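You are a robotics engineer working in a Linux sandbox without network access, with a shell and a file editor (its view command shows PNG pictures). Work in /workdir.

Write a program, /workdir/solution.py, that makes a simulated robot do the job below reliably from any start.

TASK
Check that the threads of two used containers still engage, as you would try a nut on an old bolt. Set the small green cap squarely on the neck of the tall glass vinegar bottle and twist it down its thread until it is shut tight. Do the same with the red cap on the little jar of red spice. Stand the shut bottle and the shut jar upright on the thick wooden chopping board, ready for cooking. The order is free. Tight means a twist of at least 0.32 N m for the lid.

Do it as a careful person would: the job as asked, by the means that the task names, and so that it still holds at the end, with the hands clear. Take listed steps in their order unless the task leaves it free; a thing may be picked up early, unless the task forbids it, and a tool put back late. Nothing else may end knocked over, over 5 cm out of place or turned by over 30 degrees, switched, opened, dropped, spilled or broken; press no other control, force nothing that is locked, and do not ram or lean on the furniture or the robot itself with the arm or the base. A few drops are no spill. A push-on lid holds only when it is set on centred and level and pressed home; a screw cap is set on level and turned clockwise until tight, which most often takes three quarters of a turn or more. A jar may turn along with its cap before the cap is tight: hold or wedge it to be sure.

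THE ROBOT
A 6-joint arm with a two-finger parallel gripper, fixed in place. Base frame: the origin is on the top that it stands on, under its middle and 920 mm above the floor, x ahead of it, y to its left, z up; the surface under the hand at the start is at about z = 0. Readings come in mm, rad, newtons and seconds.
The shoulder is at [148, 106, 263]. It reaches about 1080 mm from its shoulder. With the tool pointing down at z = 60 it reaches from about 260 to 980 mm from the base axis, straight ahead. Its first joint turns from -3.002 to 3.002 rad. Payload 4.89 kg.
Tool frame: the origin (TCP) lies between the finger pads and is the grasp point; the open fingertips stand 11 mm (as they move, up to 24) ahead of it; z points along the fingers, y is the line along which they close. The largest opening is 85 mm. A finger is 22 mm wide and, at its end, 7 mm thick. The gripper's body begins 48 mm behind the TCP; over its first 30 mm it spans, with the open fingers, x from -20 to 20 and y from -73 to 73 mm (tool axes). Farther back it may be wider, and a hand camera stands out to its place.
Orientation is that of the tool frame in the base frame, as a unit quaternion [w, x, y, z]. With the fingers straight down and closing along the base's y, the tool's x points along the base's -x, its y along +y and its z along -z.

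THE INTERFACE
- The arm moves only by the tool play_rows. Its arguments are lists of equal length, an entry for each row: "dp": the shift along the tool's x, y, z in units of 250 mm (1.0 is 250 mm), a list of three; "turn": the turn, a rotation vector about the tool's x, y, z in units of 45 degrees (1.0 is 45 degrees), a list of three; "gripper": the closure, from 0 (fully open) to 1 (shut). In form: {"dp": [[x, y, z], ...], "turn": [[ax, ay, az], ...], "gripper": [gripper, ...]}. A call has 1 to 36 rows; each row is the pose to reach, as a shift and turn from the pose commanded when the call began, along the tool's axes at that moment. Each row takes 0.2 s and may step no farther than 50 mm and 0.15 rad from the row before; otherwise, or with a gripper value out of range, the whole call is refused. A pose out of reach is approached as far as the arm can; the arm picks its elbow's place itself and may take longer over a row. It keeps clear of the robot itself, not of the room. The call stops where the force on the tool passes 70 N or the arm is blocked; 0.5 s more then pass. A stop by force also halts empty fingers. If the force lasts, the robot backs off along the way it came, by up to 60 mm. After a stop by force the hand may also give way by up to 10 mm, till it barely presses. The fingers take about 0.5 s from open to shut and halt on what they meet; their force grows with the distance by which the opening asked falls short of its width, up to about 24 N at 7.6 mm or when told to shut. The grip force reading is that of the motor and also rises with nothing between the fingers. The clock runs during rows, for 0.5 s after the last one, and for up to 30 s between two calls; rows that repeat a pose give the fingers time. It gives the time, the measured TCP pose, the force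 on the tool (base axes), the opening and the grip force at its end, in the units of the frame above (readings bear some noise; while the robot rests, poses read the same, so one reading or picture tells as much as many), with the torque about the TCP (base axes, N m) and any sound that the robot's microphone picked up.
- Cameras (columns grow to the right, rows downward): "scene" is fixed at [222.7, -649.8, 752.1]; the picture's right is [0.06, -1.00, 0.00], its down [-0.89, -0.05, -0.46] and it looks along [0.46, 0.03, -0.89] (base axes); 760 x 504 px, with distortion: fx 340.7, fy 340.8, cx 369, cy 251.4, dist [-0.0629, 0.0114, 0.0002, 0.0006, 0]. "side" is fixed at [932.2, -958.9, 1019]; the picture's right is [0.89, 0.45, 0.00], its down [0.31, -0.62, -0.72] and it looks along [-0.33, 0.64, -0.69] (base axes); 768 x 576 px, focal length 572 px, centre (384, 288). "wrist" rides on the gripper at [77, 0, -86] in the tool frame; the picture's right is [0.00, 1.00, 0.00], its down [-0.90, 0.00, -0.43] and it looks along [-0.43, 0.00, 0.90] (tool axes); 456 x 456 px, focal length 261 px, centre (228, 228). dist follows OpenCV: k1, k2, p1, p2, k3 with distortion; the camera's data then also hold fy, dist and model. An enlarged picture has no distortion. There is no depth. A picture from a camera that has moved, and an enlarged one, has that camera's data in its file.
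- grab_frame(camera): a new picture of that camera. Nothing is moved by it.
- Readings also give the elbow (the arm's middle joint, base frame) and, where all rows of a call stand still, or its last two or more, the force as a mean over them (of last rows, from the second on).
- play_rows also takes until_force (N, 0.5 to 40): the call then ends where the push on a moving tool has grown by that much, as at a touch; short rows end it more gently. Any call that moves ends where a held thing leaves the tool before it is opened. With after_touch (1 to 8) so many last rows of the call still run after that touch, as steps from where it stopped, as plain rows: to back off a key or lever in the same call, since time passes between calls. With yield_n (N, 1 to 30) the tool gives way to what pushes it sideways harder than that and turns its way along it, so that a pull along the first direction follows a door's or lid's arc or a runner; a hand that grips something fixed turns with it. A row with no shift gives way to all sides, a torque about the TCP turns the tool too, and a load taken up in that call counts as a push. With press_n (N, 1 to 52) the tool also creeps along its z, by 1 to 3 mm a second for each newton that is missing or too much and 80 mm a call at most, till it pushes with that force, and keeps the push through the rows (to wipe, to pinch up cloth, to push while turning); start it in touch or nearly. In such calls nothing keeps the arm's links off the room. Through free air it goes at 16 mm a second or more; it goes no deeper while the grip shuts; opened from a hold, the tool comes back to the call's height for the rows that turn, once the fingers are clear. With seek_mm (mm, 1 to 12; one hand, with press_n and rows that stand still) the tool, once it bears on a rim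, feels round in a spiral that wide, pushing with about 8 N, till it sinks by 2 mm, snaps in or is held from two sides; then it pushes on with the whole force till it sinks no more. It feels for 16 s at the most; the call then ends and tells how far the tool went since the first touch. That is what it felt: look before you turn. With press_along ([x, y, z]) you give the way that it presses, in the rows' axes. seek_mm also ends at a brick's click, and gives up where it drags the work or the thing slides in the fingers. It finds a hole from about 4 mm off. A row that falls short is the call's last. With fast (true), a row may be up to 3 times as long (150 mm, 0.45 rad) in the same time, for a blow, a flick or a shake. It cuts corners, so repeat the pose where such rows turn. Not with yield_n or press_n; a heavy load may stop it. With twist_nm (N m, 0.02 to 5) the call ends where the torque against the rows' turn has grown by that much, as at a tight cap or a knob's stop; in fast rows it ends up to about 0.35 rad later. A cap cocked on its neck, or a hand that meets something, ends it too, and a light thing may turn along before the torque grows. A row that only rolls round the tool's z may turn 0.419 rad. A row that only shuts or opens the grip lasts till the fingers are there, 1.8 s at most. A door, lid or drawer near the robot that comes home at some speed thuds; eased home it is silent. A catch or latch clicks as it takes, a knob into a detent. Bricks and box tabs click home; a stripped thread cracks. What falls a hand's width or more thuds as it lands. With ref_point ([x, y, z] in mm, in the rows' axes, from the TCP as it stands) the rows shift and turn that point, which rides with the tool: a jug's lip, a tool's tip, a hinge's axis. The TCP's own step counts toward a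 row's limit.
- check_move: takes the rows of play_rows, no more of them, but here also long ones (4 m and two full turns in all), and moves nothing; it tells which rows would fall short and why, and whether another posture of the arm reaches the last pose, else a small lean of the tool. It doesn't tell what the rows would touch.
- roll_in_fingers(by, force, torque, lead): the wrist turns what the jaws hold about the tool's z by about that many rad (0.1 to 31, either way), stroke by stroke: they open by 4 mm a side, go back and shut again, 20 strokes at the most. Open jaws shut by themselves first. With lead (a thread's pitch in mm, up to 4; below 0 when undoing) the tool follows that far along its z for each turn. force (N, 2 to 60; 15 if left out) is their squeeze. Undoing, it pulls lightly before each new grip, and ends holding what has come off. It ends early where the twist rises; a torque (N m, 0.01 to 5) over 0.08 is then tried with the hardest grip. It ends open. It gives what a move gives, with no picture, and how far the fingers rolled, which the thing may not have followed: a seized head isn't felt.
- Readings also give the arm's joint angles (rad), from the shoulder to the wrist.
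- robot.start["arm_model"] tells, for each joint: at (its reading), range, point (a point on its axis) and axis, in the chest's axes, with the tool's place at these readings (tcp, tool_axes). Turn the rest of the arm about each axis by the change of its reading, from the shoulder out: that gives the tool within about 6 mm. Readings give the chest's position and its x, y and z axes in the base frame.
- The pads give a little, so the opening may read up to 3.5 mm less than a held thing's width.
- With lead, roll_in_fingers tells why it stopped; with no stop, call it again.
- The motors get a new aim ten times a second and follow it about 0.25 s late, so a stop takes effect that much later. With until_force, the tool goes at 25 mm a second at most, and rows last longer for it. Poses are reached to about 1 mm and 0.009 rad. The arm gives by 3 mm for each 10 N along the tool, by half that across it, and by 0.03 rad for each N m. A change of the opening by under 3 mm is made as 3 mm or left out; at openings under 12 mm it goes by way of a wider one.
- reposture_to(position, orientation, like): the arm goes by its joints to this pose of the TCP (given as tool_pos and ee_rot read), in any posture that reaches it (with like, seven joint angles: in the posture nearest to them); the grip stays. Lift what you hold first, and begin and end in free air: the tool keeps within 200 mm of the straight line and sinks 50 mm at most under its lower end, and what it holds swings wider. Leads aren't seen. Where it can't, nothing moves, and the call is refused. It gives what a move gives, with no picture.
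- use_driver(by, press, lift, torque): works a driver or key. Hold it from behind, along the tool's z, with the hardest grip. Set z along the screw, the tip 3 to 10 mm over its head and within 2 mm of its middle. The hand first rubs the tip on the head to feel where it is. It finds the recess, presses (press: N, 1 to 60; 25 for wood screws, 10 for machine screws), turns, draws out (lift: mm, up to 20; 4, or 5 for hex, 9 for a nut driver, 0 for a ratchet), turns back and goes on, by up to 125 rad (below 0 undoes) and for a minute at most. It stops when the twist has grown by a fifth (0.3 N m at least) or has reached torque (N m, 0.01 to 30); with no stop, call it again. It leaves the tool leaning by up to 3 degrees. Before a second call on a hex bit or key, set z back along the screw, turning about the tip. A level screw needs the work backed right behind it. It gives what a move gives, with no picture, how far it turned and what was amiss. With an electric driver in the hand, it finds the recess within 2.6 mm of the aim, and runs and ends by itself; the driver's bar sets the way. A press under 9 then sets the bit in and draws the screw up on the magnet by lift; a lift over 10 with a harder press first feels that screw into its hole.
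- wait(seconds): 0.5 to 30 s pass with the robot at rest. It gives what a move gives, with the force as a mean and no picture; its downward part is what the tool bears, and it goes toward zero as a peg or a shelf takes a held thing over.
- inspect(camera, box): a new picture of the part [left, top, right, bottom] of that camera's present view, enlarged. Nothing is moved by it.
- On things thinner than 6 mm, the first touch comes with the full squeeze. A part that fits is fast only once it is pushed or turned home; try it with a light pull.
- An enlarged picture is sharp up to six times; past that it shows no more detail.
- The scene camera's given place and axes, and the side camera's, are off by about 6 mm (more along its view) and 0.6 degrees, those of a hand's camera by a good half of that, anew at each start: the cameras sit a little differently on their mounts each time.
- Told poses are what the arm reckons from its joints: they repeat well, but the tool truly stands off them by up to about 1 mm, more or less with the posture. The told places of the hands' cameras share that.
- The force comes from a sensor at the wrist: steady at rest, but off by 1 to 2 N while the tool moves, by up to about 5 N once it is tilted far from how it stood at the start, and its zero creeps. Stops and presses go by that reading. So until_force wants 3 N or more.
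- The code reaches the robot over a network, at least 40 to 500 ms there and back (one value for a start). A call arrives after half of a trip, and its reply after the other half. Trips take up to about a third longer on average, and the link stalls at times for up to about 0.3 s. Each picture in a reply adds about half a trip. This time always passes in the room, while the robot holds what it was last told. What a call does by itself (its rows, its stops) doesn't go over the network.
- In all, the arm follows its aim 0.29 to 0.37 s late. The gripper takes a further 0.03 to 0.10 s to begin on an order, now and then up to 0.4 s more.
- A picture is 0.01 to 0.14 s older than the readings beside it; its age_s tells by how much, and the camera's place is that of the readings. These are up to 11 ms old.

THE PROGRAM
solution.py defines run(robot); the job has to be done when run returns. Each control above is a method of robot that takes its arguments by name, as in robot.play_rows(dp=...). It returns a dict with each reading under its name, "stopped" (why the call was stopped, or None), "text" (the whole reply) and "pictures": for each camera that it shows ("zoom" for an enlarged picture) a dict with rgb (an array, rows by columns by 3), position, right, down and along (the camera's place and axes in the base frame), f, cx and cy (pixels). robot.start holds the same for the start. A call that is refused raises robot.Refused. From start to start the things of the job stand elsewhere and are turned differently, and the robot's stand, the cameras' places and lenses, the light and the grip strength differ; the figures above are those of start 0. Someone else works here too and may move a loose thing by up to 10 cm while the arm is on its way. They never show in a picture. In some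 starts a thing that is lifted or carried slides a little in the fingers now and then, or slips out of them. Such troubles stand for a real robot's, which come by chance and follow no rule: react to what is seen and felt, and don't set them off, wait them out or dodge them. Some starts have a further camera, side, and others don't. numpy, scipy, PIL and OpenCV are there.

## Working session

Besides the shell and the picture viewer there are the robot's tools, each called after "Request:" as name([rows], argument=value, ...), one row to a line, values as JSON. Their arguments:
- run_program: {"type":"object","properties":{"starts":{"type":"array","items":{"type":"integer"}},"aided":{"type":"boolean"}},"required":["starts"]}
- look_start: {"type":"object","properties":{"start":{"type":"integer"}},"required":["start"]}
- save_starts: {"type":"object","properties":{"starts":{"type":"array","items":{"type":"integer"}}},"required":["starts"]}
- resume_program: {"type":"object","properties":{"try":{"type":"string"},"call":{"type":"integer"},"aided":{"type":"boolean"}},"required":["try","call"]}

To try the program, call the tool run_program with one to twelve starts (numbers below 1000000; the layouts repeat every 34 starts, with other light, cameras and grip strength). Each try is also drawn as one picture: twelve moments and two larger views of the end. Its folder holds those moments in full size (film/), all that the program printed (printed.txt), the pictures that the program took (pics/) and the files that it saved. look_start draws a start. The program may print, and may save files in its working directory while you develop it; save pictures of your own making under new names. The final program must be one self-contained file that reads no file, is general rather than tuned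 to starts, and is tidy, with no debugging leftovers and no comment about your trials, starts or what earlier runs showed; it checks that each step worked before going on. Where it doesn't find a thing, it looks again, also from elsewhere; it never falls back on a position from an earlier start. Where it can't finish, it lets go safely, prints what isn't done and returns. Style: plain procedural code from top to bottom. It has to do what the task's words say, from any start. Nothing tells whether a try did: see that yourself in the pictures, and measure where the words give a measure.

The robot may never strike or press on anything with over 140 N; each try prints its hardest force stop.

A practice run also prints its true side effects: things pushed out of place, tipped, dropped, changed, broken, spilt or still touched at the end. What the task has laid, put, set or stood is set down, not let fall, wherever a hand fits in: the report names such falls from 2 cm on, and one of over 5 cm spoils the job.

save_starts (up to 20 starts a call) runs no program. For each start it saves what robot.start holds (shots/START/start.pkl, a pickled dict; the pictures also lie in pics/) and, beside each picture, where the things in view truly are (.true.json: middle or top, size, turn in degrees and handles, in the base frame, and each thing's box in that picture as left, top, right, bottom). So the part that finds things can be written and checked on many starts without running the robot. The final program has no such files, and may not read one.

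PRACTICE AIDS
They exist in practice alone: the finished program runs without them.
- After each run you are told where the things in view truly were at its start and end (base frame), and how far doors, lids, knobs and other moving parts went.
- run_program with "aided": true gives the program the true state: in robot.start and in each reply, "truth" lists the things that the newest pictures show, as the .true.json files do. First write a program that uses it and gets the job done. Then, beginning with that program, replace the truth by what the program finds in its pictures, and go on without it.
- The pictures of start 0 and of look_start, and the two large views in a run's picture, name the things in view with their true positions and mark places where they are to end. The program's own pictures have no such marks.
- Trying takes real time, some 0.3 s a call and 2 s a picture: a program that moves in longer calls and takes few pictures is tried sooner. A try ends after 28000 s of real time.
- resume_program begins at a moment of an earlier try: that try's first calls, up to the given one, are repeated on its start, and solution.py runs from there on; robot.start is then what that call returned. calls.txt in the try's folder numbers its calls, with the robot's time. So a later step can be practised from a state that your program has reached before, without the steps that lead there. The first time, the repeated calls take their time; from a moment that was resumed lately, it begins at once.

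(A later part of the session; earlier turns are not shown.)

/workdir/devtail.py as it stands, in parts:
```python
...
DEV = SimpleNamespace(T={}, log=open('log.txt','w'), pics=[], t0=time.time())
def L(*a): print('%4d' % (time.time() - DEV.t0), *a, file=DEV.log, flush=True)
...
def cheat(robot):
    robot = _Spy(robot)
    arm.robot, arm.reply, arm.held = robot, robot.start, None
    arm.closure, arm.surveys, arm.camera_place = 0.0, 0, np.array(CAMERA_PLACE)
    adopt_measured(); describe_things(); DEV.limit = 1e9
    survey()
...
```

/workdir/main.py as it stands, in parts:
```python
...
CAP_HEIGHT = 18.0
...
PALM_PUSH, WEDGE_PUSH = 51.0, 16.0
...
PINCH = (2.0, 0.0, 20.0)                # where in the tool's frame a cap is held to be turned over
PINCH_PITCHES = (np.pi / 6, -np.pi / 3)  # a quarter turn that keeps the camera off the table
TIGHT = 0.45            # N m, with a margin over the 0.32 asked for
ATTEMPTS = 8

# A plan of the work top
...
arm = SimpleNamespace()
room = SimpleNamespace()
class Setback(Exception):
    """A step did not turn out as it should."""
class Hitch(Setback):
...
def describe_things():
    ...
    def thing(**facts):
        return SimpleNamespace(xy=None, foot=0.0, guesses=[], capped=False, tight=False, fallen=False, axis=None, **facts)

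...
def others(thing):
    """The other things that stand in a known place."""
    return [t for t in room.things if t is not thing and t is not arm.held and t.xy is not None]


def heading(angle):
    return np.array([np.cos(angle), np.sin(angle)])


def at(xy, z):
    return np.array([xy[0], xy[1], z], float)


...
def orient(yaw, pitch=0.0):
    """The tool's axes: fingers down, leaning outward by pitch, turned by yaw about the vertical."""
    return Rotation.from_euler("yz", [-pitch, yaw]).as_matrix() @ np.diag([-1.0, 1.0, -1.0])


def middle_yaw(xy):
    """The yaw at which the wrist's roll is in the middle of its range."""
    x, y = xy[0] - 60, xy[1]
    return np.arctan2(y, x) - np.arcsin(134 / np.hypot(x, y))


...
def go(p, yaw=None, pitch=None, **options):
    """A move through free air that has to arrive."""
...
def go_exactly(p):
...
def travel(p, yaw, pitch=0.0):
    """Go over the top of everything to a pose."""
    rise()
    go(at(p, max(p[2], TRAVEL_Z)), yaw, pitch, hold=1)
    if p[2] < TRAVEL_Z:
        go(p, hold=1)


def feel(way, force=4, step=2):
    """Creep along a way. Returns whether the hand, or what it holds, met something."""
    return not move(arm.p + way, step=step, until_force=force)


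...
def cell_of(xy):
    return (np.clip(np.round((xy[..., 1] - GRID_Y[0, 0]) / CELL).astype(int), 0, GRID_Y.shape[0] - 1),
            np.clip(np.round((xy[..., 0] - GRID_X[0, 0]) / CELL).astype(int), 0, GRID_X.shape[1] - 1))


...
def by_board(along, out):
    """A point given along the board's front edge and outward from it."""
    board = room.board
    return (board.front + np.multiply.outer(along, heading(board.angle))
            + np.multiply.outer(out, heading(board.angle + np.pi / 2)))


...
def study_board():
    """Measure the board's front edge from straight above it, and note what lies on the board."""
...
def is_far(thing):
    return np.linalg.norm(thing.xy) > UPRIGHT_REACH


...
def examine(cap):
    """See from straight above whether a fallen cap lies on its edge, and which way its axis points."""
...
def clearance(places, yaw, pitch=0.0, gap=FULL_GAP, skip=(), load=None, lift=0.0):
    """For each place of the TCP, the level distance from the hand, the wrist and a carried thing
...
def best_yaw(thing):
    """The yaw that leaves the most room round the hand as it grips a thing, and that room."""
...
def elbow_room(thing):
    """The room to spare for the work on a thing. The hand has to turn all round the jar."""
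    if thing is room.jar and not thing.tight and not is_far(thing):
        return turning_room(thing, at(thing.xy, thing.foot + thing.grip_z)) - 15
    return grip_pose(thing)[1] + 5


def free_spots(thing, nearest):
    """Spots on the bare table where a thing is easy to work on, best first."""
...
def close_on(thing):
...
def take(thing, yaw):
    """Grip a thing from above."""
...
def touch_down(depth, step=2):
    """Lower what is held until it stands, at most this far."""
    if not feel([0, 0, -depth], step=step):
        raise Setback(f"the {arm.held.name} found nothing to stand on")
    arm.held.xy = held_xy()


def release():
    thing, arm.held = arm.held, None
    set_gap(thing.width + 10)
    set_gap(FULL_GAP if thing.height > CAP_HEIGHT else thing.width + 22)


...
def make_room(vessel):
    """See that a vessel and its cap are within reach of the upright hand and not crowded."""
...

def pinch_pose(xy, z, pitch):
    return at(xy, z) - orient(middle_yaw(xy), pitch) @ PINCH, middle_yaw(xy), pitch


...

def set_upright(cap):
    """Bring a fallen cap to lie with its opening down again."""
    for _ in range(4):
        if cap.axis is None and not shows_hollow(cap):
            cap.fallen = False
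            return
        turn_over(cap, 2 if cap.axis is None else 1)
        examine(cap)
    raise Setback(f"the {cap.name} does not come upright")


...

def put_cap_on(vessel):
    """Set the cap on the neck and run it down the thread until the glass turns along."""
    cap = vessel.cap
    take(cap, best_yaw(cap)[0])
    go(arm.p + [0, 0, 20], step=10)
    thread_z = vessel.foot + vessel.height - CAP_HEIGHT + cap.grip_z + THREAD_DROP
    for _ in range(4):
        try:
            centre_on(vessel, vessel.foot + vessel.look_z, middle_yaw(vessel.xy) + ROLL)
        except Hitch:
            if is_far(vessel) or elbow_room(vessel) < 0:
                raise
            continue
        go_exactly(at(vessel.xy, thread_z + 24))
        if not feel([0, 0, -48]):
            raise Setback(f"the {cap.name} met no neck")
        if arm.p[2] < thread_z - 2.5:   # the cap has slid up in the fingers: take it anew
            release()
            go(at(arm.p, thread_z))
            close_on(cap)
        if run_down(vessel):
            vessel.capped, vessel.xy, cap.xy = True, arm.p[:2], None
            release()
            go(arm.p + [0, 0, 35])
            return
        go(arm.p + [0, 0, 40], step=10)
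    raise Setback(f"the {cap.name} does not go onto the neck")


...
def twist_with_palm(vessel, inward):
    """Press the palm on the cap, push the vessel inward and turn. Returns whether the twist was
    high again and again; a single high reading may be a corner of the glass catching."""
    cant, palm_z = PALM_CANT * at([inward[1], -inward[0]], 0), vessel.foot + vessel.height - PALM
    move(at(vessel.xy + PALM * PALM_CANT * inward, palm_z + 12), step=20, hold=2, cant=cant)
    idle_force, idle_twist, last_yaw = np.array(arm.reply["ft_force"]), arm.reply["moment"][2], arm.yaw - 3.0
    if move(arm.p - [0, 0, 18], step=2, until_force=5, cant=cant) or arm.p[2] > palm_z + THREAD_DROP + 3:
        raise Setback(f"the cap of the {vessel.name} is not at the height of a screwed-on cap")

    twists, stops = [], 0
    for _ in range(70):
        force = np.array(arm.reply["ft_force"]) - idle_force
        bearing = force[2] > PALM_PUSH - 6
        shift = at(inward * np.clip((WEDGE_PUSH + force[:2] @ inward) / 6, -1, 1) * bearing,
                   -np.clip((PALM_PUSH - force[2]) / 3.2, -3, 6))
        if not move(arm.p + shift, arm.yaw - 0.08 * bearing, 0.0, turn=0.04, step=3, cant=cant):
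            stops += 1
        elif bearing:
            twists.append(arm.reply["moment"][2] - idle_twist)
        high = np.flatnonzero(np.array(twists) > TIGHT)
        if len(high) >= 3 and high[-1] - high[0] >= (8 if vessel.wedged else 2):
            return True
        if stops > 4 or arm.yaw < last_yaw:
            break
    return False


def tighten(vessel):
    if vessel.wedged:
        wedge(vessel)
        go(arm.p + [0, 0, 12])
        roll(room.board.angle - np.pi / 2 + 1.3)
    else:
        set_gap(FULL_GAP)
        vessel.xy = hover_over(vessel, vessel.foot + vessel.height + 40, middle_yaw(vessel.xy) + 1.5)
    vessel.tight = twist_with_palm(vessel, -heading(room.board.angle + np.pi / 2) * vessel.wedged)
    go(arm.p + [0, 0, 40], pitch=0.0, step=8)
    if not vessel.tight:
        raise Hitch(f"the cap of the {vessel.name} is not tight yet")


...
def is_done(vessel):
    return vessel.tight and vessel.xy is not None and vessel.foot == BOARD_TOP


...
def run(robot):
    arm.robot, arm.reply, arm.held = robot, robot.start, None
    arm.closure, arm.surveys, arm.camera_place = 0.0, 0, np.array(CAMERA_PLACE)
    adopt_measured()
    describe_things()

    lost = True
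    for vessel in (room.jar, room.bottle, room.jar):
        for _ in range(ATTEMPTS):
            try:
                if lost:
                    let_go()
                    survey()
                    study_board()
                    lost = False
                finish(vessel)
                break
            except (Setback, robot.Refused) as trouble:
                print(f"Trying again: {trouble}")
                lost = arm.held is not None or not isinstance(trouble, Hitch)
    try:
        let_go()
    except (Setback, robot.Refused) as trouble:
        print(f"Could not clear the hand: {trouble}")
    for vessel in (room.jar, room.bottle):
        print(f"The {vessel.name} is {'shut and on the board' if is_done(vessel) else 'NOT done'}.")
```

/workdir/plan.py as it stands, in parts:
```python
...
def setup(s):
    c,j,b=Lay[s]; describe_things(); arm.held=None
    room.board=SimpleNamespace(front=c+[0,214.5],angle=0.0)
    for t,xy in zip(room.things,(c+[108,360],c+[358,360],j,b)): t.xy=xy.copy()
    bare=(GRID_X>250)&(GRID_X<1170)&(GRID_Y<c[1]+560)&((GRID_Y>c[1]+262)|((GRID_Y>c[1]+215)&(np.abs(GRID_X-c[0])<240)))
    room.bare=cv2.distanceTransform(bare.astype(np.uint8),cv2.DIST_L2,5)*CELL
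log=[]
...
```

```bash
cd /workdir; for s in 9 15 32 27 1 2; do echo == $s; ./lg $s 'centre_on|close_on' 130;  ./lg $s 'OFF' 220 | awk 'NR%3==0' | sed -E 's/dir \[[^]]*\]//; s/turned.*//' ; ./lg $s OFF 100 | head -1; done
```

```text
== 9
 83 27 centre_on green [780.4 -50.1] e[0.4 -0.1] cam [77.9 -1.2]
 106 34 close_on green cap gap 31.7 f 24.8 p [780.8 -50.4 28.2] true [781, -50, 10] t0
 149 45 centre_on vineg [708. -60.7] e[-0. 0.3] cam [77.3 -1.2]
 182 OFF 4  dz 13 F [-1.4 0.5 8.7] M [-10. 70. 10.] cop [-8. -1.1] true [708, -61, 117] t0 cap [713, -61, 242] t0 
 214 OFF 2.5  dz 12.9 F [-1.2 0.9 11. ] M [-40. 70. 0.] cop [-6.4 -3.6] true [708, -61, 117] t0 cap [712, -61, 242] t0 
 249 OFF 2  dz 12.8 F [-0.4 0.3 9.5] M [-10. 140. 0.] cop [-14.7 -1.1] true [708, -61, 117] t0 cap [711, -61, 242] t1 
 274 OFF 1.6  dz 12.7 F [0.4 0.2 9. ] M [0. 90. 10.] cop [-10. 0.] true [708, -61, 117] t0 cap [710, -61, 242] t0 
 305 OFF 1.3  dz 12.6 F [-0.5 0.8 9.3] M [-10. 230. 10.] cop [-24.7 -1.1] true [708, -61, 117] t0 cap [710, -61, 242] t1 
 335 OFF 1  dz 12.6 F [-0.7 -0.2 9. ] M [10. -40. 0.] cop [4.4 1.1] true [708, -61, 117] t0 cap [710, -61, 242] t1 
 371 OFF 0.7  dz 1.6 F [-1. -0.6 8.6] M [90. 30. 20.] cop [-3.5 10.5] true [708, -61, 117] t0 cap [709, -61, 231] t0 
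 175 OFF 4 dir [1. 0.] dz 13 F [-1.5 0.3 8.9] M [40. 110. 0.] cop [-12.4 4.5] true [708, -61, 117] t
== 15
 84 27 centre_on green [729.8 -99. ] e[-0.2 1. ] cam [73.5 1.9]
 100 32 close_on green cap gap 31.4 f 29.2 p [729.8 -99.1 24.8] true [730, -100, 9] t0
 153 43 centre_on vineg [703.7 -22. ] e[-0.3 1. ] cam [76.4 1.9]
 183 OFF 4  dz 10.3 F [-1. 0.4 8.3] M [-20. -60. -10.] cop [7.2 -2.4] true [704, -23, 117] t0 cap [700, -23, 242] t1 
 223 OFF 2.5  dz 10.3 F [-0.6 0.6 8.6] M [40. -10. 20.] cop [1.2 4.7] true [704, -23, 117] t0 cap [701, -23, 242] t0 
 263 OFF 2  dz 10.2 F [-0.4 -0.4 7.9] M [-50. -70. -10.] cop [8.9 -6.3] true [704, -23, 117] t0 cap [702, -23, 242] t1 
 303 OFF 1.6  dz 10.2 F [-0.1 -0.7 7.9] M [120. -110. 0.] cop [13.9 15.2] true [704, -23, 117] t0 cap [703, -23, 242] t0 
 331 OFF 1.3  dz 7 F [0.6 -0.3 0.6] M [50. -20. 10.] cop [33.3 83.3] true [704, -23, 117] t0 cap [702, -23, 239] t1 
 362 OFF 1  dz 10.2 F [-1.4 0.3 8.2] M [30. -200. 0.] cop [24.4 3.7] true [704, -23, 117] t0 cap [703, -23, 242] t1 
 399 OFF 0.7  dz 6 F [0.6 -0.2 -0.1] M [30. -30. 10.] cop [-300. -300.] true [704, -23, 117] t0 cap [703, -23, 238] t1 
 435 OFF 0.3  dz -1.2 F [1.2 -0.8 10.2] M [20. -40. 10.] cop [3.9 2. ] true [705, -23, 117] t0 cap [704, -23, 231] t0 
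 176 OFF 4 dir [-1. 0.] dz 10.3 F [-1.3 0.5 8.4] M [-10. -80. 10.] cop [9.5 -1.2] true [704, -23, 11
== 32
 72 27 centre_on green [729.6 -100.4] e[-0.4 -0.4] cam [76.1 2. ]
 89 34 close_on green cap gap 31.7 f 39.6 p [729.2 -101.3 25.5] true [730, -100, 9] t1
 120 45 centre_on vineg [755.1 39.2] e[0.1 -0.8] cam [76.4 0.9]
 140 OFF 4  dz 10.9 F [-0.7 -0.6 7.7] M [-10. 70. -10.] cop [-9.1 -1.3] true [755, 40, 117] t0 cap [755, 44, 242] t1 
 165 OFF 2.5  dz 10.7 F [-1.3 0.8 9.1] M [-130. 50. -10.] cop [-5.5 -14.3] true [755, 40, 117] t0 cap [756, 42, 242] t0 
 192 OFF 2  dz 10.6 F [-0.8 0.5 8.8] M [-70. -80. 10.] cop [9.1 -8. ] true [755, 40, 117] t0 cap [755, 42, 242] t1 
 220 OFF 1.6  dz 10.8 F [-0.3 0. 8.5] M [-50. 100. 0.] cop [-11.8 -5.9] true [755, 40, 117] t0 cap [755, 41, 242] t1 
 244 OFF 1.3  dz 10.7 F [-0.7 0.3 7.9] M [-30. 40. 10.] cop [-5.1 -3.8] true [755, 40, 117] t0 cap [755, 42, 242] t1 
 268 OFF 1  dz 10.1 F [-0.5 0.1 7.5] M [-60. 0. -10.] cop [0. -8.] true [755, 40, 117] t0 cap [755, 41, 242] t0 
 297 OFF 0.7  dz -1.2 F [-1.3 -1. 8.4] M [-20. 10. 20.] cop [-1.2 -2.4] true [755, 40, 117] t0 cap [755, 40, 231] t0 
 134 OFF 4 dir [0. 1.] dz 10.9 F [-0.9 0.2 7.7] M [-70. 110. -20.] cop [-14.3 -9.1] true [755, 40, 1
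== 27
 77 27 centre_on green [729.8 -51.2] e[-0.2 -1.2] cam [77.5 -0.8]
 91 33 close_on green cap gap 31.2 f 31.7 p [730.1 -51.6 25.2] true [731, -51, 9] t0
 139 44 centre_on vineg [810.7 -64.8] e[-0.3 0.2] cam [79.4 -0.7]
 166 OFF 4  dz 10.5 F [-0.7 0.4 7.5] M [40. 20. 10.] cop [-2.7 5.3] true [811, -65, 117] t0 cap [810, -69, 242] t1 
 193 OFF 2.5  dz 10.7 F [-1.6 -0.4 7.6] M [220. -50. 10.] cop [6.6 28.9] true [811, -65, 117] t0 cap [810, -67, 242] t1 
 230 OFF 2  dz 10.5 F [0.3 0.7 7.3] M [-50. 60. 0.] cop [-8.2 -6.8] true [811, -65, 117] t0 cap [810, -67, 242] t1 
 262 OFF 1.6  dz 10.5 F [-0.5 0.1 8.2] M [80. -70. 40.] cop [8.5 9.8] true [811, -65, 117] t0 cap [810, -67, 242] t1 
 290 OFF 1.3  dz 10.3 F [-0.5 -0.4 6.6] M [80. 20. 0.] cop [-3. 12.1] true [811, -65, 117] t0 cap [810, -67, 242] t1 
 325 OFF 1  dz 10.5 F [-1.1 0. 8. ] M [-20. -110. 20.] cop [13.8 -2.5] true [811, -65, 117] t0 cap [809, -66, 242] t1 
 358 OFF 0.7  dz -0.6 F [0.6 1.8 7.8] M [30. -40. 20.] cop [5.1 3.8] true [811, -65, 117] t0 cap [811, -65, 231] t0 
 161 OFF 4 dir [0. -1.] dz 10.5 F [-0.6 -0.3 7.8] M [150. 80. 10.] cop [-10.3 19.2] true [811, -65, 
== 1
 70 26 centre_on red c [530. -100.4] e[-0. -0.4] cam [79.1 2.6]
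 85 33 close_on red cap gap 39.3 f 33.5 p [529.7 -100.7 25.6] true [530, -101, 9] t0
 117 44 centre_on spice [667. 3.5] e[-0. -0.5] cam [79.1 2.6]
 143 OFF 4  dz 10.8 F [-0.2 0.5 10. ] M [20. 150. -10.] cop [-15. 2.] true [667, 4, 50] t0 cap [670, 6, 109] t0 
 165 OFF 2.5  dz 10.9 F [-1. 0. 9.9] M [-10. 150. -20.] cop [-15.2 -1. ] true [667, 3, 50] t0 cap [669, 5, 109] t0 
 192 OFF 2  dz 10.8 F [-0.7 1. 6.9] M [-60. 110. 0.] cop [-15.9 -8.7] true [667, 3, 50] t0 cap [669, 5, 109] t0 
 221 OFF 1.6  dz 10.9 F [-0.3 -0.8 9.4] M [-120. 120. 0.] cop [-12.8 -12.8] true [667, 3, 50] t0 cap [668, 5, 109] t0 
 247 OFF 1.3  dz 10.8 F [-1.3 0.7 8.7] M [-260. 60. 20.] cop [-6.9 -29.9] true [668, 3, 50] t0 cap [668, 4, 109] t1 
 269 OFF 1  dz 10.7 F [-0.6 0. 10.1] M [-200. 120. 0.] cop [-11.9 -19.8] true [668, 3, 50] t1 cap [668, 4, 109] t0 
 297 OFF 0.7  dz -0.5 F [-1.7 0.2 10. ] M [20. 170. 40.] cop [-17. 2.] true [668, 4, 50] t0 cap [669, 4, 98] t0 
 138 OFF 4 dir [0.7 0.7] dz 10.8 F [-0.2 0.8 10.2] M [30. 180. -10.] cop [-17.6 2.9] true [667, 4, 5
== 2
 69 26 centre_on red c [529.8 -49.9] e[-0.2 0.1] cam [76.9 -1.4]
 79 30 close_on red cap gap 38.9 f 26.1 p [529.9 -50. 25.8] true [530, -50, 9] t0
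 113 41 centre_on spice [674.9 52.2] e[-0.1 0.2] cam [76.7 -1.4]
 138 OFF 4  dz 10.9 F [0.1 1.1 8. ] M [-10. -80. -10.] cop [10. -1.2] true [675, 52, 50] t0 cap [673, 50, 109] t0 
 170 OFF 2.5  dz 11 F [-1. 0.2 9.7] M [50. -180. 0.] cop [18.6 5.2] true [675, 52, 50] t0 cap [674, 50, 109] t0 
 200 OFF 2  dz 10.9 F [-0.7 -0.2 9.2] M [190. -70. 10.] cop [7.6 20.7] true [675, 52, 50] t0 cap [674, 51, 109] t1 
 230 OFF 1.6  dz 11.1 F [-0.5 0. 9.1] M [190. -10. 20.] cop [1.1 20.9] true [675, 52, 50] t0 cap [675, 51, 109] t0 
 260 OFF 1.3  dz 3.1 F [-0.1 -0.3 -0.4] M [40. -50. 0.] cop [-125. -100.] true [675, 52, 50] t0 cap [674, 52, 101] t0 
 131 OFF 4 dir [-0.7 -0.7] dz 10.9 F [0.2 1.2 8.1] M [-10. -70. 0.] cop [8.6 -1.2] true [675, 52, 50
```

```bash
cd /workdir && ./lg 3 . 150 | grep -v -E 'survey|route' | head -60;  for s in 0 5 7 13; do echo == $s; ./lg $s 'examine|shows_h|SETB|!!' 130; done
```

```text
 47 17 patch_of (([729.2, -97.9]), ([33.7, 30.9]), np.float64(1.1659044946774626)) true [730, -100, 9]
 50 19 patch_of (([729.4, -96.1]), ([30.5, 30.5]), np.float64(1.5707963267948966)) true [730, -100, 9]
 50 19 examine green [729.4 -96.1] e[-0.6 3.9] axis None true {'centre': [730, -100, 9], 'tilt': 0, 'yaw': 180}
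 55 21 patch_of (([732.2, -98.6]), ([31. , 33.5]), np.float64(1.5707963267948966)) true [730, -100, 9]
 60 23 patch_of (([730.7, -99.4]), ([30.5, 38. ]), np.float64(1.5707963267948966)) true [730, -100, 9]
 61 24 shows_hollow False tilt 0
 61 24 turning_spot [690. 50.]
 74 30 patch_of (([729.7, -101.6]), ([30.5, 38. ]), np.float64(1.5707963267948966)) true [730, -100, 9]
 86 35 patch_of (([731.2, -99.6]), ([30.5, 38. ]), np.float64(1.5707963267948966)) true [730, -100, 9]
 86 35 centre_on green [730.4 -100.6] e[0.4 -0.6] cam [77.7 -1. ]
 96 39 close_on green cap gap 31.2 f 24.6 p [730.6 -100.4 25.6] true [730, -100, 9] t0
 121 43 feel True [690.7 49.7 25.8] F [0.2, 0.1, 1]
 126 45 release gre [690, 50, 9] t0
 137 50 close_on green cap gap 31.2 f 24.9 p [681. 51.8 27.2] true [690, 51, 9] t0
 153 53 feel True [708.2 47.5 24.6] F [-2, 3.5, 4.5]
 158 55 release gre [689, 49, 16] t90
 172 60 patch_of (([688.5, 50.8]), ([32. , 19.1]), np.float64(1.4382448072292002)) true [689, 49, 16]
 174 62 patch_of (([688.3, 51. ]), ([31.2, 18.9]), np.float64(1.4288992423318942)) true [689, 49, 16]
 174 62 examine green [688.3 51. ] e[-0.7 2. ] axis 2.999695569126791 true {'centre': [689, 49, 16], 'tilt': 90, 'yaw': -97}
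 174 62 turning_spot [690. 50.]
 181 65 patch_of (([686.9, 49.2]), ([31.4, 23.6]), np.float64(1.4288992423318942)) true [689, 49, 16]
 185 67 patch_of (([687.5, 49.1]), ([30.7, 32.9]), np.float64(1.4464413512741916)) true [689, 49, 16]
 194 72 patch_of (([689.3, 48.8]), ([30.4, 34.1]), np.float64(1.4601391871829597)) true [689, 49, 16]
 194 72 centre_on green [688.4 48.9] e[-0.6 -0.1] cam [78.6 -1.1]
 207 79 close_on green cap gap 31.2 f 24.7 p [688.7 48.7 25.5] true [689, 49, 16] t90
 224 83 feel True [689.6 50.3 25.4] F [0, -0.1, 1.1]
 228 85 release gre [690, 51, 16] t90
 240 90 close_on green cap gap 31.2 f 25.3 p [681.4 51. 33.9] true [690, 50, 17] t89
 255 93 feel True [708.3 47.6 20.4] F [-2, 3, 3.7]
 260 95 release gre [691, 50, 9] t180
 271 100 patch_of (([690.6, 51.4]), ([33.2, 32.2]), np.float64(0.7853981633974483)) true [691, 50, 9]
 274 102 patch_of (([690.4, 51.6]), ([31.8, 31.8]), np.float64(0.7853981633974483)) true [691, 50, 9]
 274 102 examine green [690.4 51.6] e[-0.6 1.6] axis None true {'centre': [691, 50, 9], 'tilt': 180, 'yaw': -6}
 278 104 patch_of (([693.1, 50.6]), ([32.9, 32.2]), np.float64(0.7853981633974483)) true [691, 50, 9]
 282 106 patch_of (([692.1, 50.1]), ([32., 38.]), np.float64(1.5707963267948966)) true [691, 50, 9]
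 283 107 shows_hollow True tilt 180
 285 109 patch_of (([691.9, 50.1]), ([32. , 38.5]), np.float64(1.5707963267948966)) true [691, 50, 9]
 286 110 shows_hollow True tilt 180
 286 110 turning_spot [690. 50.]
 296 116 patch_of (([691.1, 49.1]), ([32. , 38.5]), np.float64(1.5707963267948966)) true [691, 50, 9]
 303 121 patch_of (([691.9, 50.1]), ([32., 38.]), np.float64(1.5707963267948966)) true [691, 50, 9]
 303 121 centre_on green [691.5 49.6] e[0.5 -0.4] cam [79.1 -1.6]
 315 128 close_on green cap gap 31.7 f 24.8 p [691.4 49.7 26. ] true [691, 50, 9] t180
 333 132 feel True [689.4 50.4 26. ] F [-0.1, 0, 1.3]
 336 134 release gre [689, 51, 9] t180
 346 139 close_on green cap gap 31.7 f 24.7 p [681.8 51.1 27.7] true [689, 50, 9] t180
 359 142 feel True [708.8 46.8 23.3] F [-2.4, 3.3, 4.3]
 364 144 release gre [688, 42, 16] t90
 378 149 close_on green cap gap 31.2 f 24.7 p [681.5 51.5 33.6] true [689, 51, 16] t90
 394 152 feel True [707.4 47.6 20.6] F [-2.1, 3.4, 4.1]
 399 154 release gre [690, 50, 9] t0
 412 159 patch_of (([689. , 49.9]), ([33.7, 31.3]), np.float64(1.2490457207486465)) true [690, 50, 9]
 415 161 patch_of (([688.7, 50.4]), ([30.9, 30.6]), np.float64(0.46364759064071176)) true [690, 50, 9]
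 415 161 examine green [688.7 50.4] e[-1.3 0.4] axis None true {'centre': [690, 50, 9], 'tilt': 0, 'yaw': 123}
 419 163 patch_of (([689. , 49.9]), ([31. , 33.5]), np.float64(1.5707963267948966)) true [690, 50, 9]
 423 165 patch_of (([688.2, 49.4]), ([31. , 37.5]), np.float64(1.5707963267948966)) true [690, 50, 9]
 424 166 shows_hollow False tilt 0
== 0
 47 19 examine red c [426.7 -101.6] e[-3.3 -1.6] axis None true {'centre': [430, -100, 9], 'tilt': 0, 'yaw': 180}
 58 24 shows_hollow False tilt 0
 167 65 examine red c [649.9 48.8] e[-0.1 -2.2] axis 2.999695569126791 true {'centre': [650, 51, 20], 'tilt': 90, 'yaw': 81}
 270 107 examine red c [648.6 45.8] e[-1.4 -4.2] axis None true {'centre': [650, 50, 9], 'tilt': 180, 'yaw': 19}
 280 112 shows_hollow True tilt 180
 288 118 shows_hollow True tilt 180
 409 169 examine red c [646.2 48. ] e[-0.8 -4. ] axis None true {'centre': [647, 52, 9], 'tilt': 0, 'yaw': -97}
 419 174 shows_hollow False tilt 0
== 5
 54 20 examine red c [530.2 -42.7] e[0.2 7.3] axis None true {'centre': [530, -50, 9], 'tilt': 0, 'yaw': 180}
 64 25 shows_hollow False tilt 0
 170 66 examine red c [589.9 -10. ] e[0.9 2. ] axis 2.8706458400784394 true {'centre': [589, -12, 20], 'tilt': 90, 'yaw': -106}
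 267 106 examine red c [593. -11.5] e[1. -0.5] axis None true {'centre': [592, -11, 9], 'tilt': 180, 'yaw': -14}
 276 111 shows_hollow True tilt 180
 280 114 shows_hollow True tilt 180
 389 165 examine red c [592.8 -10.7] e[0.8 0.3] axis None true {'centre': [592, -11, 9], 'tilt': 0, 'yaw': 162}
 398 170 shows_hollow False tilt 0
== 7
 51 19 examine green [780.6 -96.3] e[0.6 3.7] axis None true {'centre': [780, -100, 9], 'tilt': 0, 'yaw': 180}
 63 24 shows_hollow False tilt 0
 190 63 examine green [650. -66.5] e[-1. -0.5] axis 2.78282197786257 true {'centre': [651, -66, 16], 'tilt': 90, 'yaw': 70}
 295 101 examine green [649.6 -70.6] e[-1.4 0.4] axis None true {'centre': [651, -71, 9], 'tilt': 180, 'yaw': 103}
 304 106 shows_hollow True tilt 180
 308 109 shows_hollow True tilt 180
 441 160 examine green [649.9 -69.5] e[-2.1 -0.5] axis None true {'centre': [652, -69, 9], 'tilt': 0, 'yaw': 53}
 450 165 shows_hollow False tilt 0
== 13
 50 19 examine red c [531. -97.] e[1. 3.] axis None true {'centre': [530, -100, 9], 'tilt': 0, 'yaw': 180}
 62 24 shows_hollow False tilt 0
 157 62 examine red c [529.2 -51.7] e[-0.8 -1.7] axis 2.7468015256967573 true {'centre': [530, -50, 19], 'tilt': 90, 'yaw': -112}
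 252 103 examine red c [529.5 -54.5] e[-1.5 -3.5] axis None true {'centre': [531, -51, 9], 'tilt': 180, 'yaw': -21}
 259 108 shows_hollow True tilt 180
 263 111 shows_hollow True tilt 180
 380 162 examine red c [531.5 -54.1] e[-1.5 -3.1] axis None true {'centre': [533, -51, 9], 'tilt': 0, 'yaw': -151}
 388 167 shows_hollow False tilt 0
```

```bash
cd /workdir && python - <<'E'
import re,numpy as np,glob
np.set_printoptions(precision=1,suppress=True,linewidth=200)
num=lambda s:np.array([float(x) for x in re.findall(r'-?\d+\.?\d*',s)])
for s,dr in ((9,0),(15,3.14),(32,1.57),(27,-1.57),(1,.8),(2,3.9)):
    out=[]
    for l in open(f'runs/024_start{s}/log.txt'):
        if 'centre_on' in l: c=num(re.search(r'\[(.*?)\]',l)[1]); k=0
        if ' feel ' in l:
            p=num(re.search(r'\[(.*?)\]',l)[1]); d=(4,2.5,2,1.6,1.3,1,.7,.3)[k]; k+=1
            out.append(p[:2]-c-d*np.array([np.cos(dr),np.sin(dr)]))
    print(s,*out)
G=[];N=[]
for f in glob.glob('runs/02[03]*/log.txt'):
    c=None
    for l in open(f):
        if 'centre_on' in l and 'SETB' not in l: c=num(re.search(r'\[(.*?)\]',l)[1]); w=l.split()[3]
        elif c is not None and 'close_on' in l and 'SETB' not in l and w in('red','green'): G.append(np.r_[num(re.search(r'p \[(.*?)\]',l)[1])-np.r_[c,25.5]]); c=None
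        elif c is not None and ' feel ' in l and w in('spice','vineg'): N.append(num(re.search(r'\[(.*?)\]',l)[1])[:2]-c); c=None
G=np.array(G);N=np.array(N)
print(len(G),G.mean(0),G.std(0),np.sort(np.linalg.norm(G[:,:2],axis=1))[-12:],np.sort(G[:,2])[[0,1,2,-3,-2,-1]]); print(len(N),N.mean(0),N.std(0),np.sort(np.linalg.norm(N,axis=1))[-12:])
E
cat plan.py | head -70
```

```text
9 [0.1 0.3] [ 0.5 -0.3] [ 0.4 -0.1] [0.6 0. ] [0.1 0.2] [0.4 0.1] [-0.2  0. ]
15 [ 0.1 -0.2] [-0.3 -0. ] [-0.3 -0.4] [ 0.4 -0.7] [ 0.1 -0.3] [-0.6 -0.3] [-0.3 -0.1] [ 0.9 -0.5]
32 [-0.1  0. ] [ 0.5 -0.3] [-0.5  0.2] [ 0.1 -0.1] [-0.1  0.5] [-0.1  0.2] [-0.3 -0.9]
27 [-0.2 -0. ] [-0.3  0.3] [-0.3  0.7] [-0.2  0.3] [0.1 0.1] [-0.9  0.5] [-0.1  0.5]
1 [ 0.3 -0.1] [-0.4  0.3] [0.1 0.1] [ 0.3 -0.1] [-0.4  0.4] [-0.3  0.6] [0.5 0.1]
2 [0.7 0.5] [ 0.2 -0.1] [ 0.1 -0.4] [ 0.8 -0.6] [-0.1  0.2]
47 [0.  0.2 0.1] [0.3 0.3 0.4] [0.6 0.6 0.6 0.7 0.7 0.8 0.8 0.8 0.9 0.9 0.9 0.9] [-0.5 -0.5 -0.4  0.8  1.   1.1]
54 [ 0. -0.] [0.3 0.3] [0.5 0.6 0.6 0.6 0.7 0.7 0.8 0.8 0.8 0.9 0.9 1.1]
import json,glob,numpy as np,cv2,time,sys
import main as M
from main import *
Lay=[]
for s in range(34):
    T={}
    for f in glob.glob(f'shots/{s}/**/*.true.json',recursive=True):
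        J=json.load(open(f)); J=J if isinstance(J,list) else J.get('things',J)
        for t in J: T[t['name']]=np.array(t['centre'][:2],float)
    Lay.append((T['chopping board'],T['spice jar'],T['vinegar bottle']))
def setup(s):
    c,j,b=Lay[s]; describe_things(); arm.held=None
    room.board=SimpleNamespace(front=c+[0,214.5],angle=0.0)
    for t,xy in zip(room.things,(c+[108,360],c+[358,360],j,b)): t.xy=xy.copy()
    bare=(GRID_X>250)&(GRID_X<1170)&(GRID_Y<c[1]+560)&((GRID_Y>c[1]+262)|((GRID_Y>c[1]+215)&(np.abs(GRID_X-c[0])<240)))
    room.bare=cv2.distanceTransform(bare.astype(np.uint8),cv2.DIST_L2,5)*CELL
log=[]
def _take(t,yaw): arm.held=t; arm.yaw=yaw; arm.pitch=0; arm.p=at(t.xy,t.grip_z)
def _lean(t): arm.held=t; arm.p,arm.yaw,arm.pitch=leaning_pose(t,0)
def _carry(g):
    t=arm.held; w=route(t,g,arm.p[2],arm.yaw,arm.pitch)
    if w is None: raise Setback('no route '+t.name)
    l,w=w; log.append('%s%s%d'%(t.name[0]+'^'*(l>20),'/' if arm.pitch else '-',sum(np.linalg.norm(a-b) for a,b in zip([t.xy]+w,w)))); t.xy=np.array(g)
def _rel(): arm.held=None
M.take,M.take_leaning,M.carry,M.release,M.locate=_take,_lean,_carry,_rel,lambda *a:None
def job():
    for v in (room.jar,room.bottle):
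        make_room(v)
        r=best_yaw(v.cap)[1]
        if r<-5: log.append('CAPROOM%d'%r)
        v.capped=True; v.cap.xy=None
        if v.wedged:
            a=lane(v); _take(v,0.0)
            r=clearance(arm.p,0.0,skip=[v])[0]
            if r<5: log.append('JARROOM%d'%r)
            _carry(by_board(a,v.radius+18)); v.xy=by_board(a,v.radius); _rel()
            if elbow_room(v)<10: log.append('WEDGEROOM')
        v.tight=True
        a=lane(v); _take(v,-np.pi/2); _carry(by_board(a,v.radius+12)); v.xy=by_board(a,-v.radius-22); v.foot=40; _rel()
if __name__=='__main__':
  rng=np.random.default_rng(1); bad=0; n=0
  for s in range(34):
    for k in range(int(sys.argv[1])):
        setup(s); log.clear(); t0=time.time(); mv=''
        if k:
            while True:
                t=room.things[rng.integers(4)]; xy=t.xy+rng.uniform(50,100)*heading(rng.uniform(0,6.3))
                if room.bare[cell_of(xy)]>t.radius*.5 and all(np.linalg.norm(xy-o.xy)>o.radius+t.radius+20 for o in others(t)): break
            t.xy=xy; mv=t.name[0]
        st=[t.xy.astype(int).tolist() for t in room.things]
        try: job()
        except Setback as e: log.append('FAIL %s'%e)
        n+=1; b=any(l[0].isupper() for l in log); bad+=b
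        if b or (k==0 and len(sys.argv)>2): print(s,mv,' '.join(log),st if b else '','%.1fs'%(time.time()-t0))
  print(bad,n)
```

```bash
cd /workdir && python - <<'E'
import re,numpy as np,glob
for f in sorted(glob.glob('runs/023*/log.txt')):
    cur=[]
    for l in open(f):
        m=re.search(r' move +\[ *([-\d.]+) +([-\d.]+) +([-\d.]+) *\] yaw ([-\d.]+) F \[([-\d.]+), ([-\d.]+), ([-\d.]+)\] Mz ([-\d.]+).*turned (\d+)',l)
        if m: cur.append([float(x) for x in m.groups()])
        elif 'run_down' in l or 'wedge' in l: cur=[]
        elif ' tighten ' in l and cur:
            c=np.array(cur); jar=c[0,2]<100
            pre=c[c[:,8]<267]; 
            if jar: print(f[9:-8],'jar  max before 267: %.2f'%(pre[:,7].max() if len(pre) else 0),'first>=267 at',len(pre),'of',len(c),'Mz then',c[min(len(pre),len(c)-1),7],' turned:',' '.join('%d'%t for t in c[3:20,8]-200))
            else: print(f[9:-8],'bottle','Fxy',c[-1,4:6],' '.join('%d:%d'%(100*a,t) for a,t in c[4:][-14:,7:9]))
            cur=[]
E
```

```text
start13 jar  max before 267: 0.41 first>=267 at 17 of 33 Mz then 0.44  turned: 50 52 54 56 58 61 63 62 63 63 62 63 65 66 69 71 70
start13 bottle Fxy [-2.2 -0.8] -2:253 17:256 21:258 17:260 17:261 28:262 23:265 28:269 28:270 56:270 45:270 59:270 51:270
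start14 jar  max before 267: 0.42 first>=267 at 19 of 35 Mz then 0.43  turned: 46 50 52 53 54 55 58 60 61 62 63 62 63 63 64 65 67
start14 bottle Fxy [-2.9  0.8] 18:256 26:260 26:262 20:261 25:264 27:264 33:268 33:271 32:270 50:271 47:271 55:271 56:271
start15 jar  max before 267: 0.38 first>=267 at 20 of 35 Mz then 0.38  turned: 49 51 53 53 54 56 58 59 59 60 60 60 60 61 63 65 66
start15 bottle Fxy [-0.2  0.1] 22:259 23:263 28:264 27:267 27:268 28:271 34:271 54:271 55:271 66:271
start16 jar  max before 267: 0.40 first>=267 at 14 of 29 Mz then 0.37  turned: 50 53 55 56 58 58 58 60 61 65 66 67 67 68 68 68 68
start16 bottle Fxy [-0.5 -2.2] 2:260 27:262 31:265 30:268 31:270 32:270 44:271 57:271 59:271 60:271
start17 jar  max before 267: 0.42 first>=267 at 17 of 33 Mz then 0.41  turned: 46 49 52 55 57 58 59 60 60 60 60 63 65 66 67 68 69
start17 bottle Fxy [-1.1 -0.1] 0:256 17:259 27:262 26:265 26:265 25:267 30:270 39:270 50:270 62:270 62:271
start18 jar  max before 267: 0.43 first>=267 at 17 of 33 Mz then 0.46  turned: 49 52 53 55 57 59 61 61 62 62 62 62 64 65 67 68 71
start18 bottle Fxy [ 0.1 -0.5] 20:259 20:259 21:261 22:261 27:265 26:265 27:268 28:270 38:270 38:270 42:270 61:270 49:271 56:270
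start21 jar  max before 267: 0.43 first>=267 at 20 of 42 Mz then 0.46  turned: 47 50 52 53 54 55 57 58 59 62 64 65 65 65 66 65 66
start21 jar  max before 267: 0.00 first>=267 at 0 of 30 Mz then 0.03  turned: 70 70 70 70 70 71 71 70 70 71 70 70 70 70 71 71 70
start21 bottle Fxy [-3.4  6.2] 3:44 6:48 3:53 3:58 3:62 4:66 2:70 4:75 4:79 4:84 6:88 3:93 2:97 4:102
start24 jar  max before 267: 0.38 first>=267 at 17 of 32 Mz then 0.4  turned: 49 52 54 56 59 60 61 61 61 61 62 63 64 66 67 67 67
start24 bottle Fxy [-2.4 -0.2] 2:249 17:254 20:257 18:260 30:262 18:265 15:267 32:271 35:271 45:271 50:271 62:271 56:270
start3 jar  max before 267: 0.40 first>=267 at 15 of 31 Mz then 0.41  turned: 50 53 56 58 60 60 60 61 60 63 64 66 68 69 69 70 70
start3 bottle Fxy [-4.1 -0.2] 1:256 19:259 19:260 18:260 23:260 32:264 31:268 35:270 34:270 32:271 40:271 54:270 51:270 51:271
start4 jar  max before 267: 0.40 first>=267 at 16 of 39 Mz then 0.35  turned: 46 50 53 54 55 56 56 55 56 59 61 63 64 67 68 69 68
start4 bottle Fxy [-2.2 -0.4] 20:259 22:261 22:261 24:262 27:264 34:267 28:266 30:270 44:270 40:270 56:270 56:270 57:270
start5 jar  max before 267: 0.47 first>=267 at 17 of 24 Mz then 0.44  turned: 50 52 54 56 58 61 62 62 63 63 62 63 65 66 67 69 69
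start5 bottle Fxy [-2.8  2.1] -1:256 14:259 28:261 24:264 22:264 28:265 28:268 33:271 33:270 46:270 48:271 55:271 49:270
```

```bash
cd /workdir && python - <<'E'
s=open('main.py').read()
a=s.index('def pinch_pose'); b=s.index('def set_upright')
s=s[:a]+'''def pinch_pose(xy, z, yaw, pitch):
    return at(xy, z) - orient(yaw, pitch) @ PINCH, yaw, pitch


def turning_spot(cap):
    """A free spot, and a yaw at which the hand has room there to lie over both ways."""
    for swing in (0.0, 0.4, -0.4, 0.8, -0.8):
        for spot in free_spots(cap, 420):
            yaw = middle_yaw(spot) + swing
            beyond = spot + np.outer(np.arange(0, 220, 20), heading(yaw))
            if (np.linalg.norm(spot) < 700 and room.bare[cell_of(beyond)].min() > 25
                    and all(clearance(*pinch_pose(spot, 9, yaw, pitch), gap=cap.width + 22, skip=[cap])[0] > 20
                            for pitch in (0.0, -0.5, *PINCH_PITCHES))):
                return spot, yaw
    raise Setback(f"there is no room to turn the {cap.name} over")


def turn_over(cap, quarters):
    """Take a cap to a free spot and turn it over there, a quarter at a time."""
    spot, yaw = turning_spot(cap)
    take(cap, best_yaw(cap)[0])
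    cap.foot = 0.0
    if np.linalg.norm(spot - cap.xy) > 15:
        travel(at(spot, cap.grip_z + 25), yaw)
    else:
        go(at(spot, cap.grip_z + 25), yaw)
    touch_down(35)
    release()
    for _ in range(quarters):
        z = CAP_HEIGHT / 2 if cap.axis is None else cap.radius
        go(arm.p + [0, 0, 20])
        go(*pinch_pose(spot, z + 20, yaw, PINCH_PITCHES[0]), hold=1)
        go(*pinch_pose(spot, z, yaw, PINCH_PITCHES[0]), step=5, hold=1)
        close_on(cap)
        go(arm.p + [0, 0, 25])
        go(*pinch_pose(spot, cap.radius + 10, yaw, PINCH_PITCHES[1]), hold=1)
        touch_down(cap.radius + 10)
        cap.xy, cap.axis = spot, yaw if cap.axis is None else None
        release()
    go(arm.p + [0, 0, 40])
    go(arm.p + [0, 0, 60], pitch=0.0)


'''+s[b:]
s=s.replace('''    if np.linalg.norm(spot - cap.xy) > 15:
        travel(at(spot, cap.grip_z + 25), yaw)
    else:
        go(at(spot, cap.grip_z + 25), yaw)
''','''    travel(at(spot, cap.grip_z + 25), yaw)
''')

s=s.replace('''def put_cap_on(vessel):''','''def find_neck(vessel, thread_z):
    """Lower the held cap onto the neck. If it stops high, as on the rim, try a little to each side."""
    start_z, first_z = thread_z + 24, None
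    for offset in [(0, 0)] + [heading(a) for a in np.radians([0, 120, 240, 60, 180, 300])]:
        go(at(arm.p, start_z), step=5)
        go_exactly(at(vessel.xy + offset, start_z))
        if not feel([0, 0, -48]):
            raise Setback(f"the {arm.held.name} met no neck")
        first_z = first_z or arm.p[2]
        if arm.p[2] < max(thread_z + 5, first_z - 5):
            return
        start_z = arm.p[2] + 5


def put_cap_on(vessel):''')
s=s.replace('''        go_exactly(at(vessel.xy, thread_z + 24))
        if not feel([0, 0, -48]):
            raise Setback(f"the {cap.name} met no neck")
''','''        find_neck(vessel, thread_z)
''')
s=s.replace('''    start_z, first_z = thread_z + 24, None
    for offset in [(0, 0)] + [heading(a) for a in np.radians([0, 120, 240, 60, 180, 300])]:
        go(at(arm.p, start_z), step=5)
        go_exactly(at(vessel.xy + offset, start_z))
        if not feel([0, 0, -48]):
            raise Setback(f"the {arm.held.name} met no neck")
        first_z = first_z or arm.p[2]
        if arm.p[2] < max(thread_z + 5, first_z - 5):
            return
        start_z = arm.p[2] + 5
''','''    stops = []
    for offset in [(0, 0)] + [heading(a) for a in np.radians([0, 120, 240, 60, 180, 300])]:
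        go_exactly(at(vessel.xy + offset, stops[-1] + 6 if stops else thread_z + 24))
        if not feel([0, 0, -48]):
            raise Setback(f"the {arm.held.name} met no neck")
        stops.append(arm.p[2])
        if stops[-1] < max(thread_z + 5, stops[0] - 5):
            return
''')

s=s.replace('''    idle_force, idle_twist, last_yaw = np.array(arm.reply["ft_force"]), arm.reply["moment"][2], arm.yaw - 3.0
''','''    idle_force, last_yaw = np.array(arm.reply["ft_force"]), arm.yaw - 3.0
    idle_twist = np.mean([arm.robot.wait(seconds=0.5)["moment"][2] for _ in range(4)])
''')
s=s.replace('''        shift = at(inward * np.clip((WEDGE_PUSH + force[:2] @ inward) / 6, -1, 1) * bearing,
                   -np.clip((PALM_PUSH - force[2]) / 3.2, -3, 6))
''','''        sideways = inward * (WEDGE_PUSH + force[:2] @ inward) * bearing / 6 if vessel.wedged else force[:2] / 10
        shift = at(np.clip(sideways, -1, 1), -np.clip((PALM_PUSH - force[2]) / 3.2, -3, 6))
''')
s=s.replace('''capped=False, tight=False, fallen=False, axis=None, **facts)''','''capped=False, tight=False, twists=0,
                               fallen=False, axis=None, **facts)''')
s=s.replace('''    go(arm.p + [0, 0, 40], pitch=0.0, step=8)
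    if not vessel.tight:
''','''    vessel.twists += 1
    go(arm.p + [0, 0, 40], pitch=0.0, step=8)
    if wants_twist(vessel):
''')
s=s.replace('''def tighten(vessel):''','''def wants_twist(vessel):
    return not vessel.tight and vessel.twists < TWISTS


def tighten(vessel):''')
s=s.replace("if thing is room.jar and not thing.tight and not is_far(thing):","if thing is room.jar and wants_twist(thing) and not is_far(thing):")
s=s.replace("    return vessel.tight and vessel.xy is not None","    return not wants_twist(vessel) and vessel.xy is not None")
s=s.replace("        if not vessel.tight:\n            tighten","        if wants_twist(vessel):\n            tighten")
s=s.replace("ATTEMPTS = 8\n","ATTEMPTS, TWISTS = 8, 3  # tries for a vessel, and of them with the palm\n")
s=s.replace('''        print(f"The {vessel.name} is {'shut and on the board' if is_done(vessel) else 'NOT done'}.")''','''        print(f"The {vessel.name} is {'shut tight' if vessel.tight else 'NOT known to be shut tight'}"
              f" and {'stands' if is_done(vessel) else 'does NOT stand'} on the board.")''')
s=s.replace("TIGHT = 0.45 ","TIGHT = 0.44 ")
open('main.py','w').write(s)
E
cat > plan2.py <<'E'
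from plan import *
rng=np.random.default_rng(2); bad=n=0; sw=[]
for s in range(34):
  for k in range(4):
    for v in (0,1):
        setup(s); make_room(room.jar)
        if v:
            room.jar.capped=room.jar.tight=True; room.jar.cap.xy=None; room.jar.xy=by_board(50,-45); room.jar.foot=40; make_room(room.bottle)
        cap=room.things[v]; ves=room.things[2+v]
        while True:
            xy=(cap.xy if k%2 else ves.xy)+rng.uniform(30,100)*heading(rng.uniform(0,6.3))
            if room.bare[cell_of(xy)]>10 and all(np.linalg.norm(xy-o.xy)>o.radius+cap.radius for o in others(cap)): break
        cap.xy=xy; n+=1; t0=time.time()
        try:
            make_room(ves); spot,yaw=turning_spot(cap); sw.append(round(yaw-middle_yaw(spot),1))
        except Setback as e: bad+=1; print(s,v,e,[t.xy is not None and t.xy.astype(int).tolist() for t in room.things],'%.1f'%(time.time()-t0))
print(bad,n,np.unique(sw,return_counts=True))
E
time python plan2.py
```

```text
9 1 there is no room to turn the green cap over [False, [796, -80], [472, -240], [590, 10]] 0.1
9 1 there is no room to turn the green cap over [False, [579, -74], [472, -240], [590, 10]] 0.1
9 1 there is no room to turn the green cap over [False, [785, 29], [472, -240], [590, 10]] 0.1
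14 1 there is no room to turn the green cap over [False, [718, -6], [522, -290], [530, -30]] 0.2
18 1 there is no room to turn the green cap over [False, [776, -5], [472, -290], [590, -30]] 0.2
19 1 there is no room to turn the green cap over [False, [782, -9], [472, -290], [590, -30]] 0.2
27 0 there is no room to turn the red cap over [[505, 101], [730, -50], [484, 29], [811, -65]] 0.1
27 0 there is no room to turn the red cap over [[508, -60], [730, -50], [484, 29], [811, -65]] 0.1
27 0 there is no room to turn the red cap over [[545, 52], [730, -50], [484, 29], [811, -65]] 0.1
27 0 there is no room to turn the red cap over [[517, -62], [730, -50], [484, 29], [811, -65]] 0.1
32 0 there is no room to turn the red cap over [[519, -119], [730, -100], [547, -58], [755, 40]] 0.1
32 0 there is no room to turn the red cap over [[443, -117], [730, -100], [547, -58], [755, 40]] 0.1
12 272 (array([-0.4,  0. ,  0.4,  0.8]), array([  1, 233,  22,   4]))
real	0m25.357s
user	0m25.273s
sys	0m0.212s
```

```bash
cd /workdir && sed -i 's/for swing in (0.0, 0.4, -0.4, 0.8, -0.8):/for swing in (0.0, 0.4, -0.4, 0.8, -0.8, 1.2, -1.2):/; s/for spot in free_spots(cap, 420):/for spot in free_spots(cap, 390):/; s/np.arange(0, 220, 20), heading(yaw))/np.arange(0, 160, 20), heading(yaw))/' main.py && python plan2.py
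cat > exp3.py <<'E'

def flips(cap, swing):
    global turning_spot
    cap.fallen = True
    examine(cap)
    spot = turning_spot(cap)[0]
    def ts(c):
        for s in free_spots(cap, 390):
            yaw = middle_yaw(s) + swing
            if np.linalg.norm(s) < 700 and all(clearance(*pinch_pose(s, 9, yaw, p), gap=cap.width + 22, skip=[cap])[0] > 20 for p in (0.0, -0.5, *PINCH_PITCHES)):
                L('SPOT', s, yaw); return s, yaw
        raise Setback('none')
    turning_spot = ts
    turn_over(cap, 1); examine(cap)
    set_upright(cap)

def offsets(vessel, direction):
    global find_neck
    f = find_neck
    def g(v, z):
        v.xy = v.xy + 1.6 * heading(direction); f(v, z)
    find_neck = g
    study_board()
    put_cap_on(vessel); tighten(vessel)

def run(robot):
    cheat(robot)
    x = int(DEV.T['spice jar']['centre'][0])
    plan = {497: (3, 0), 638: (3, 3.14), 547: (3, 1.57), 484: (3, -1.57), 667: (2, 0.8), 675: (2, 3.9), 573: (0, 1.2), 425: (1, -1.2), 515: (0, 0.8), 824: (1, -0.8)}
    what = plan[min(plan, key=lambda k: abs(k - x))]
    if what[0] < 2: flips(room.things[what[0]], what[1])
    else: offsets(room.things[what[0]], what[1])
E
./mke exp3.py
```

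```text
0 272 (array([-0.8,  0. ,  0.4,  0.8]), array([  1, 250,  12,   9]))
```

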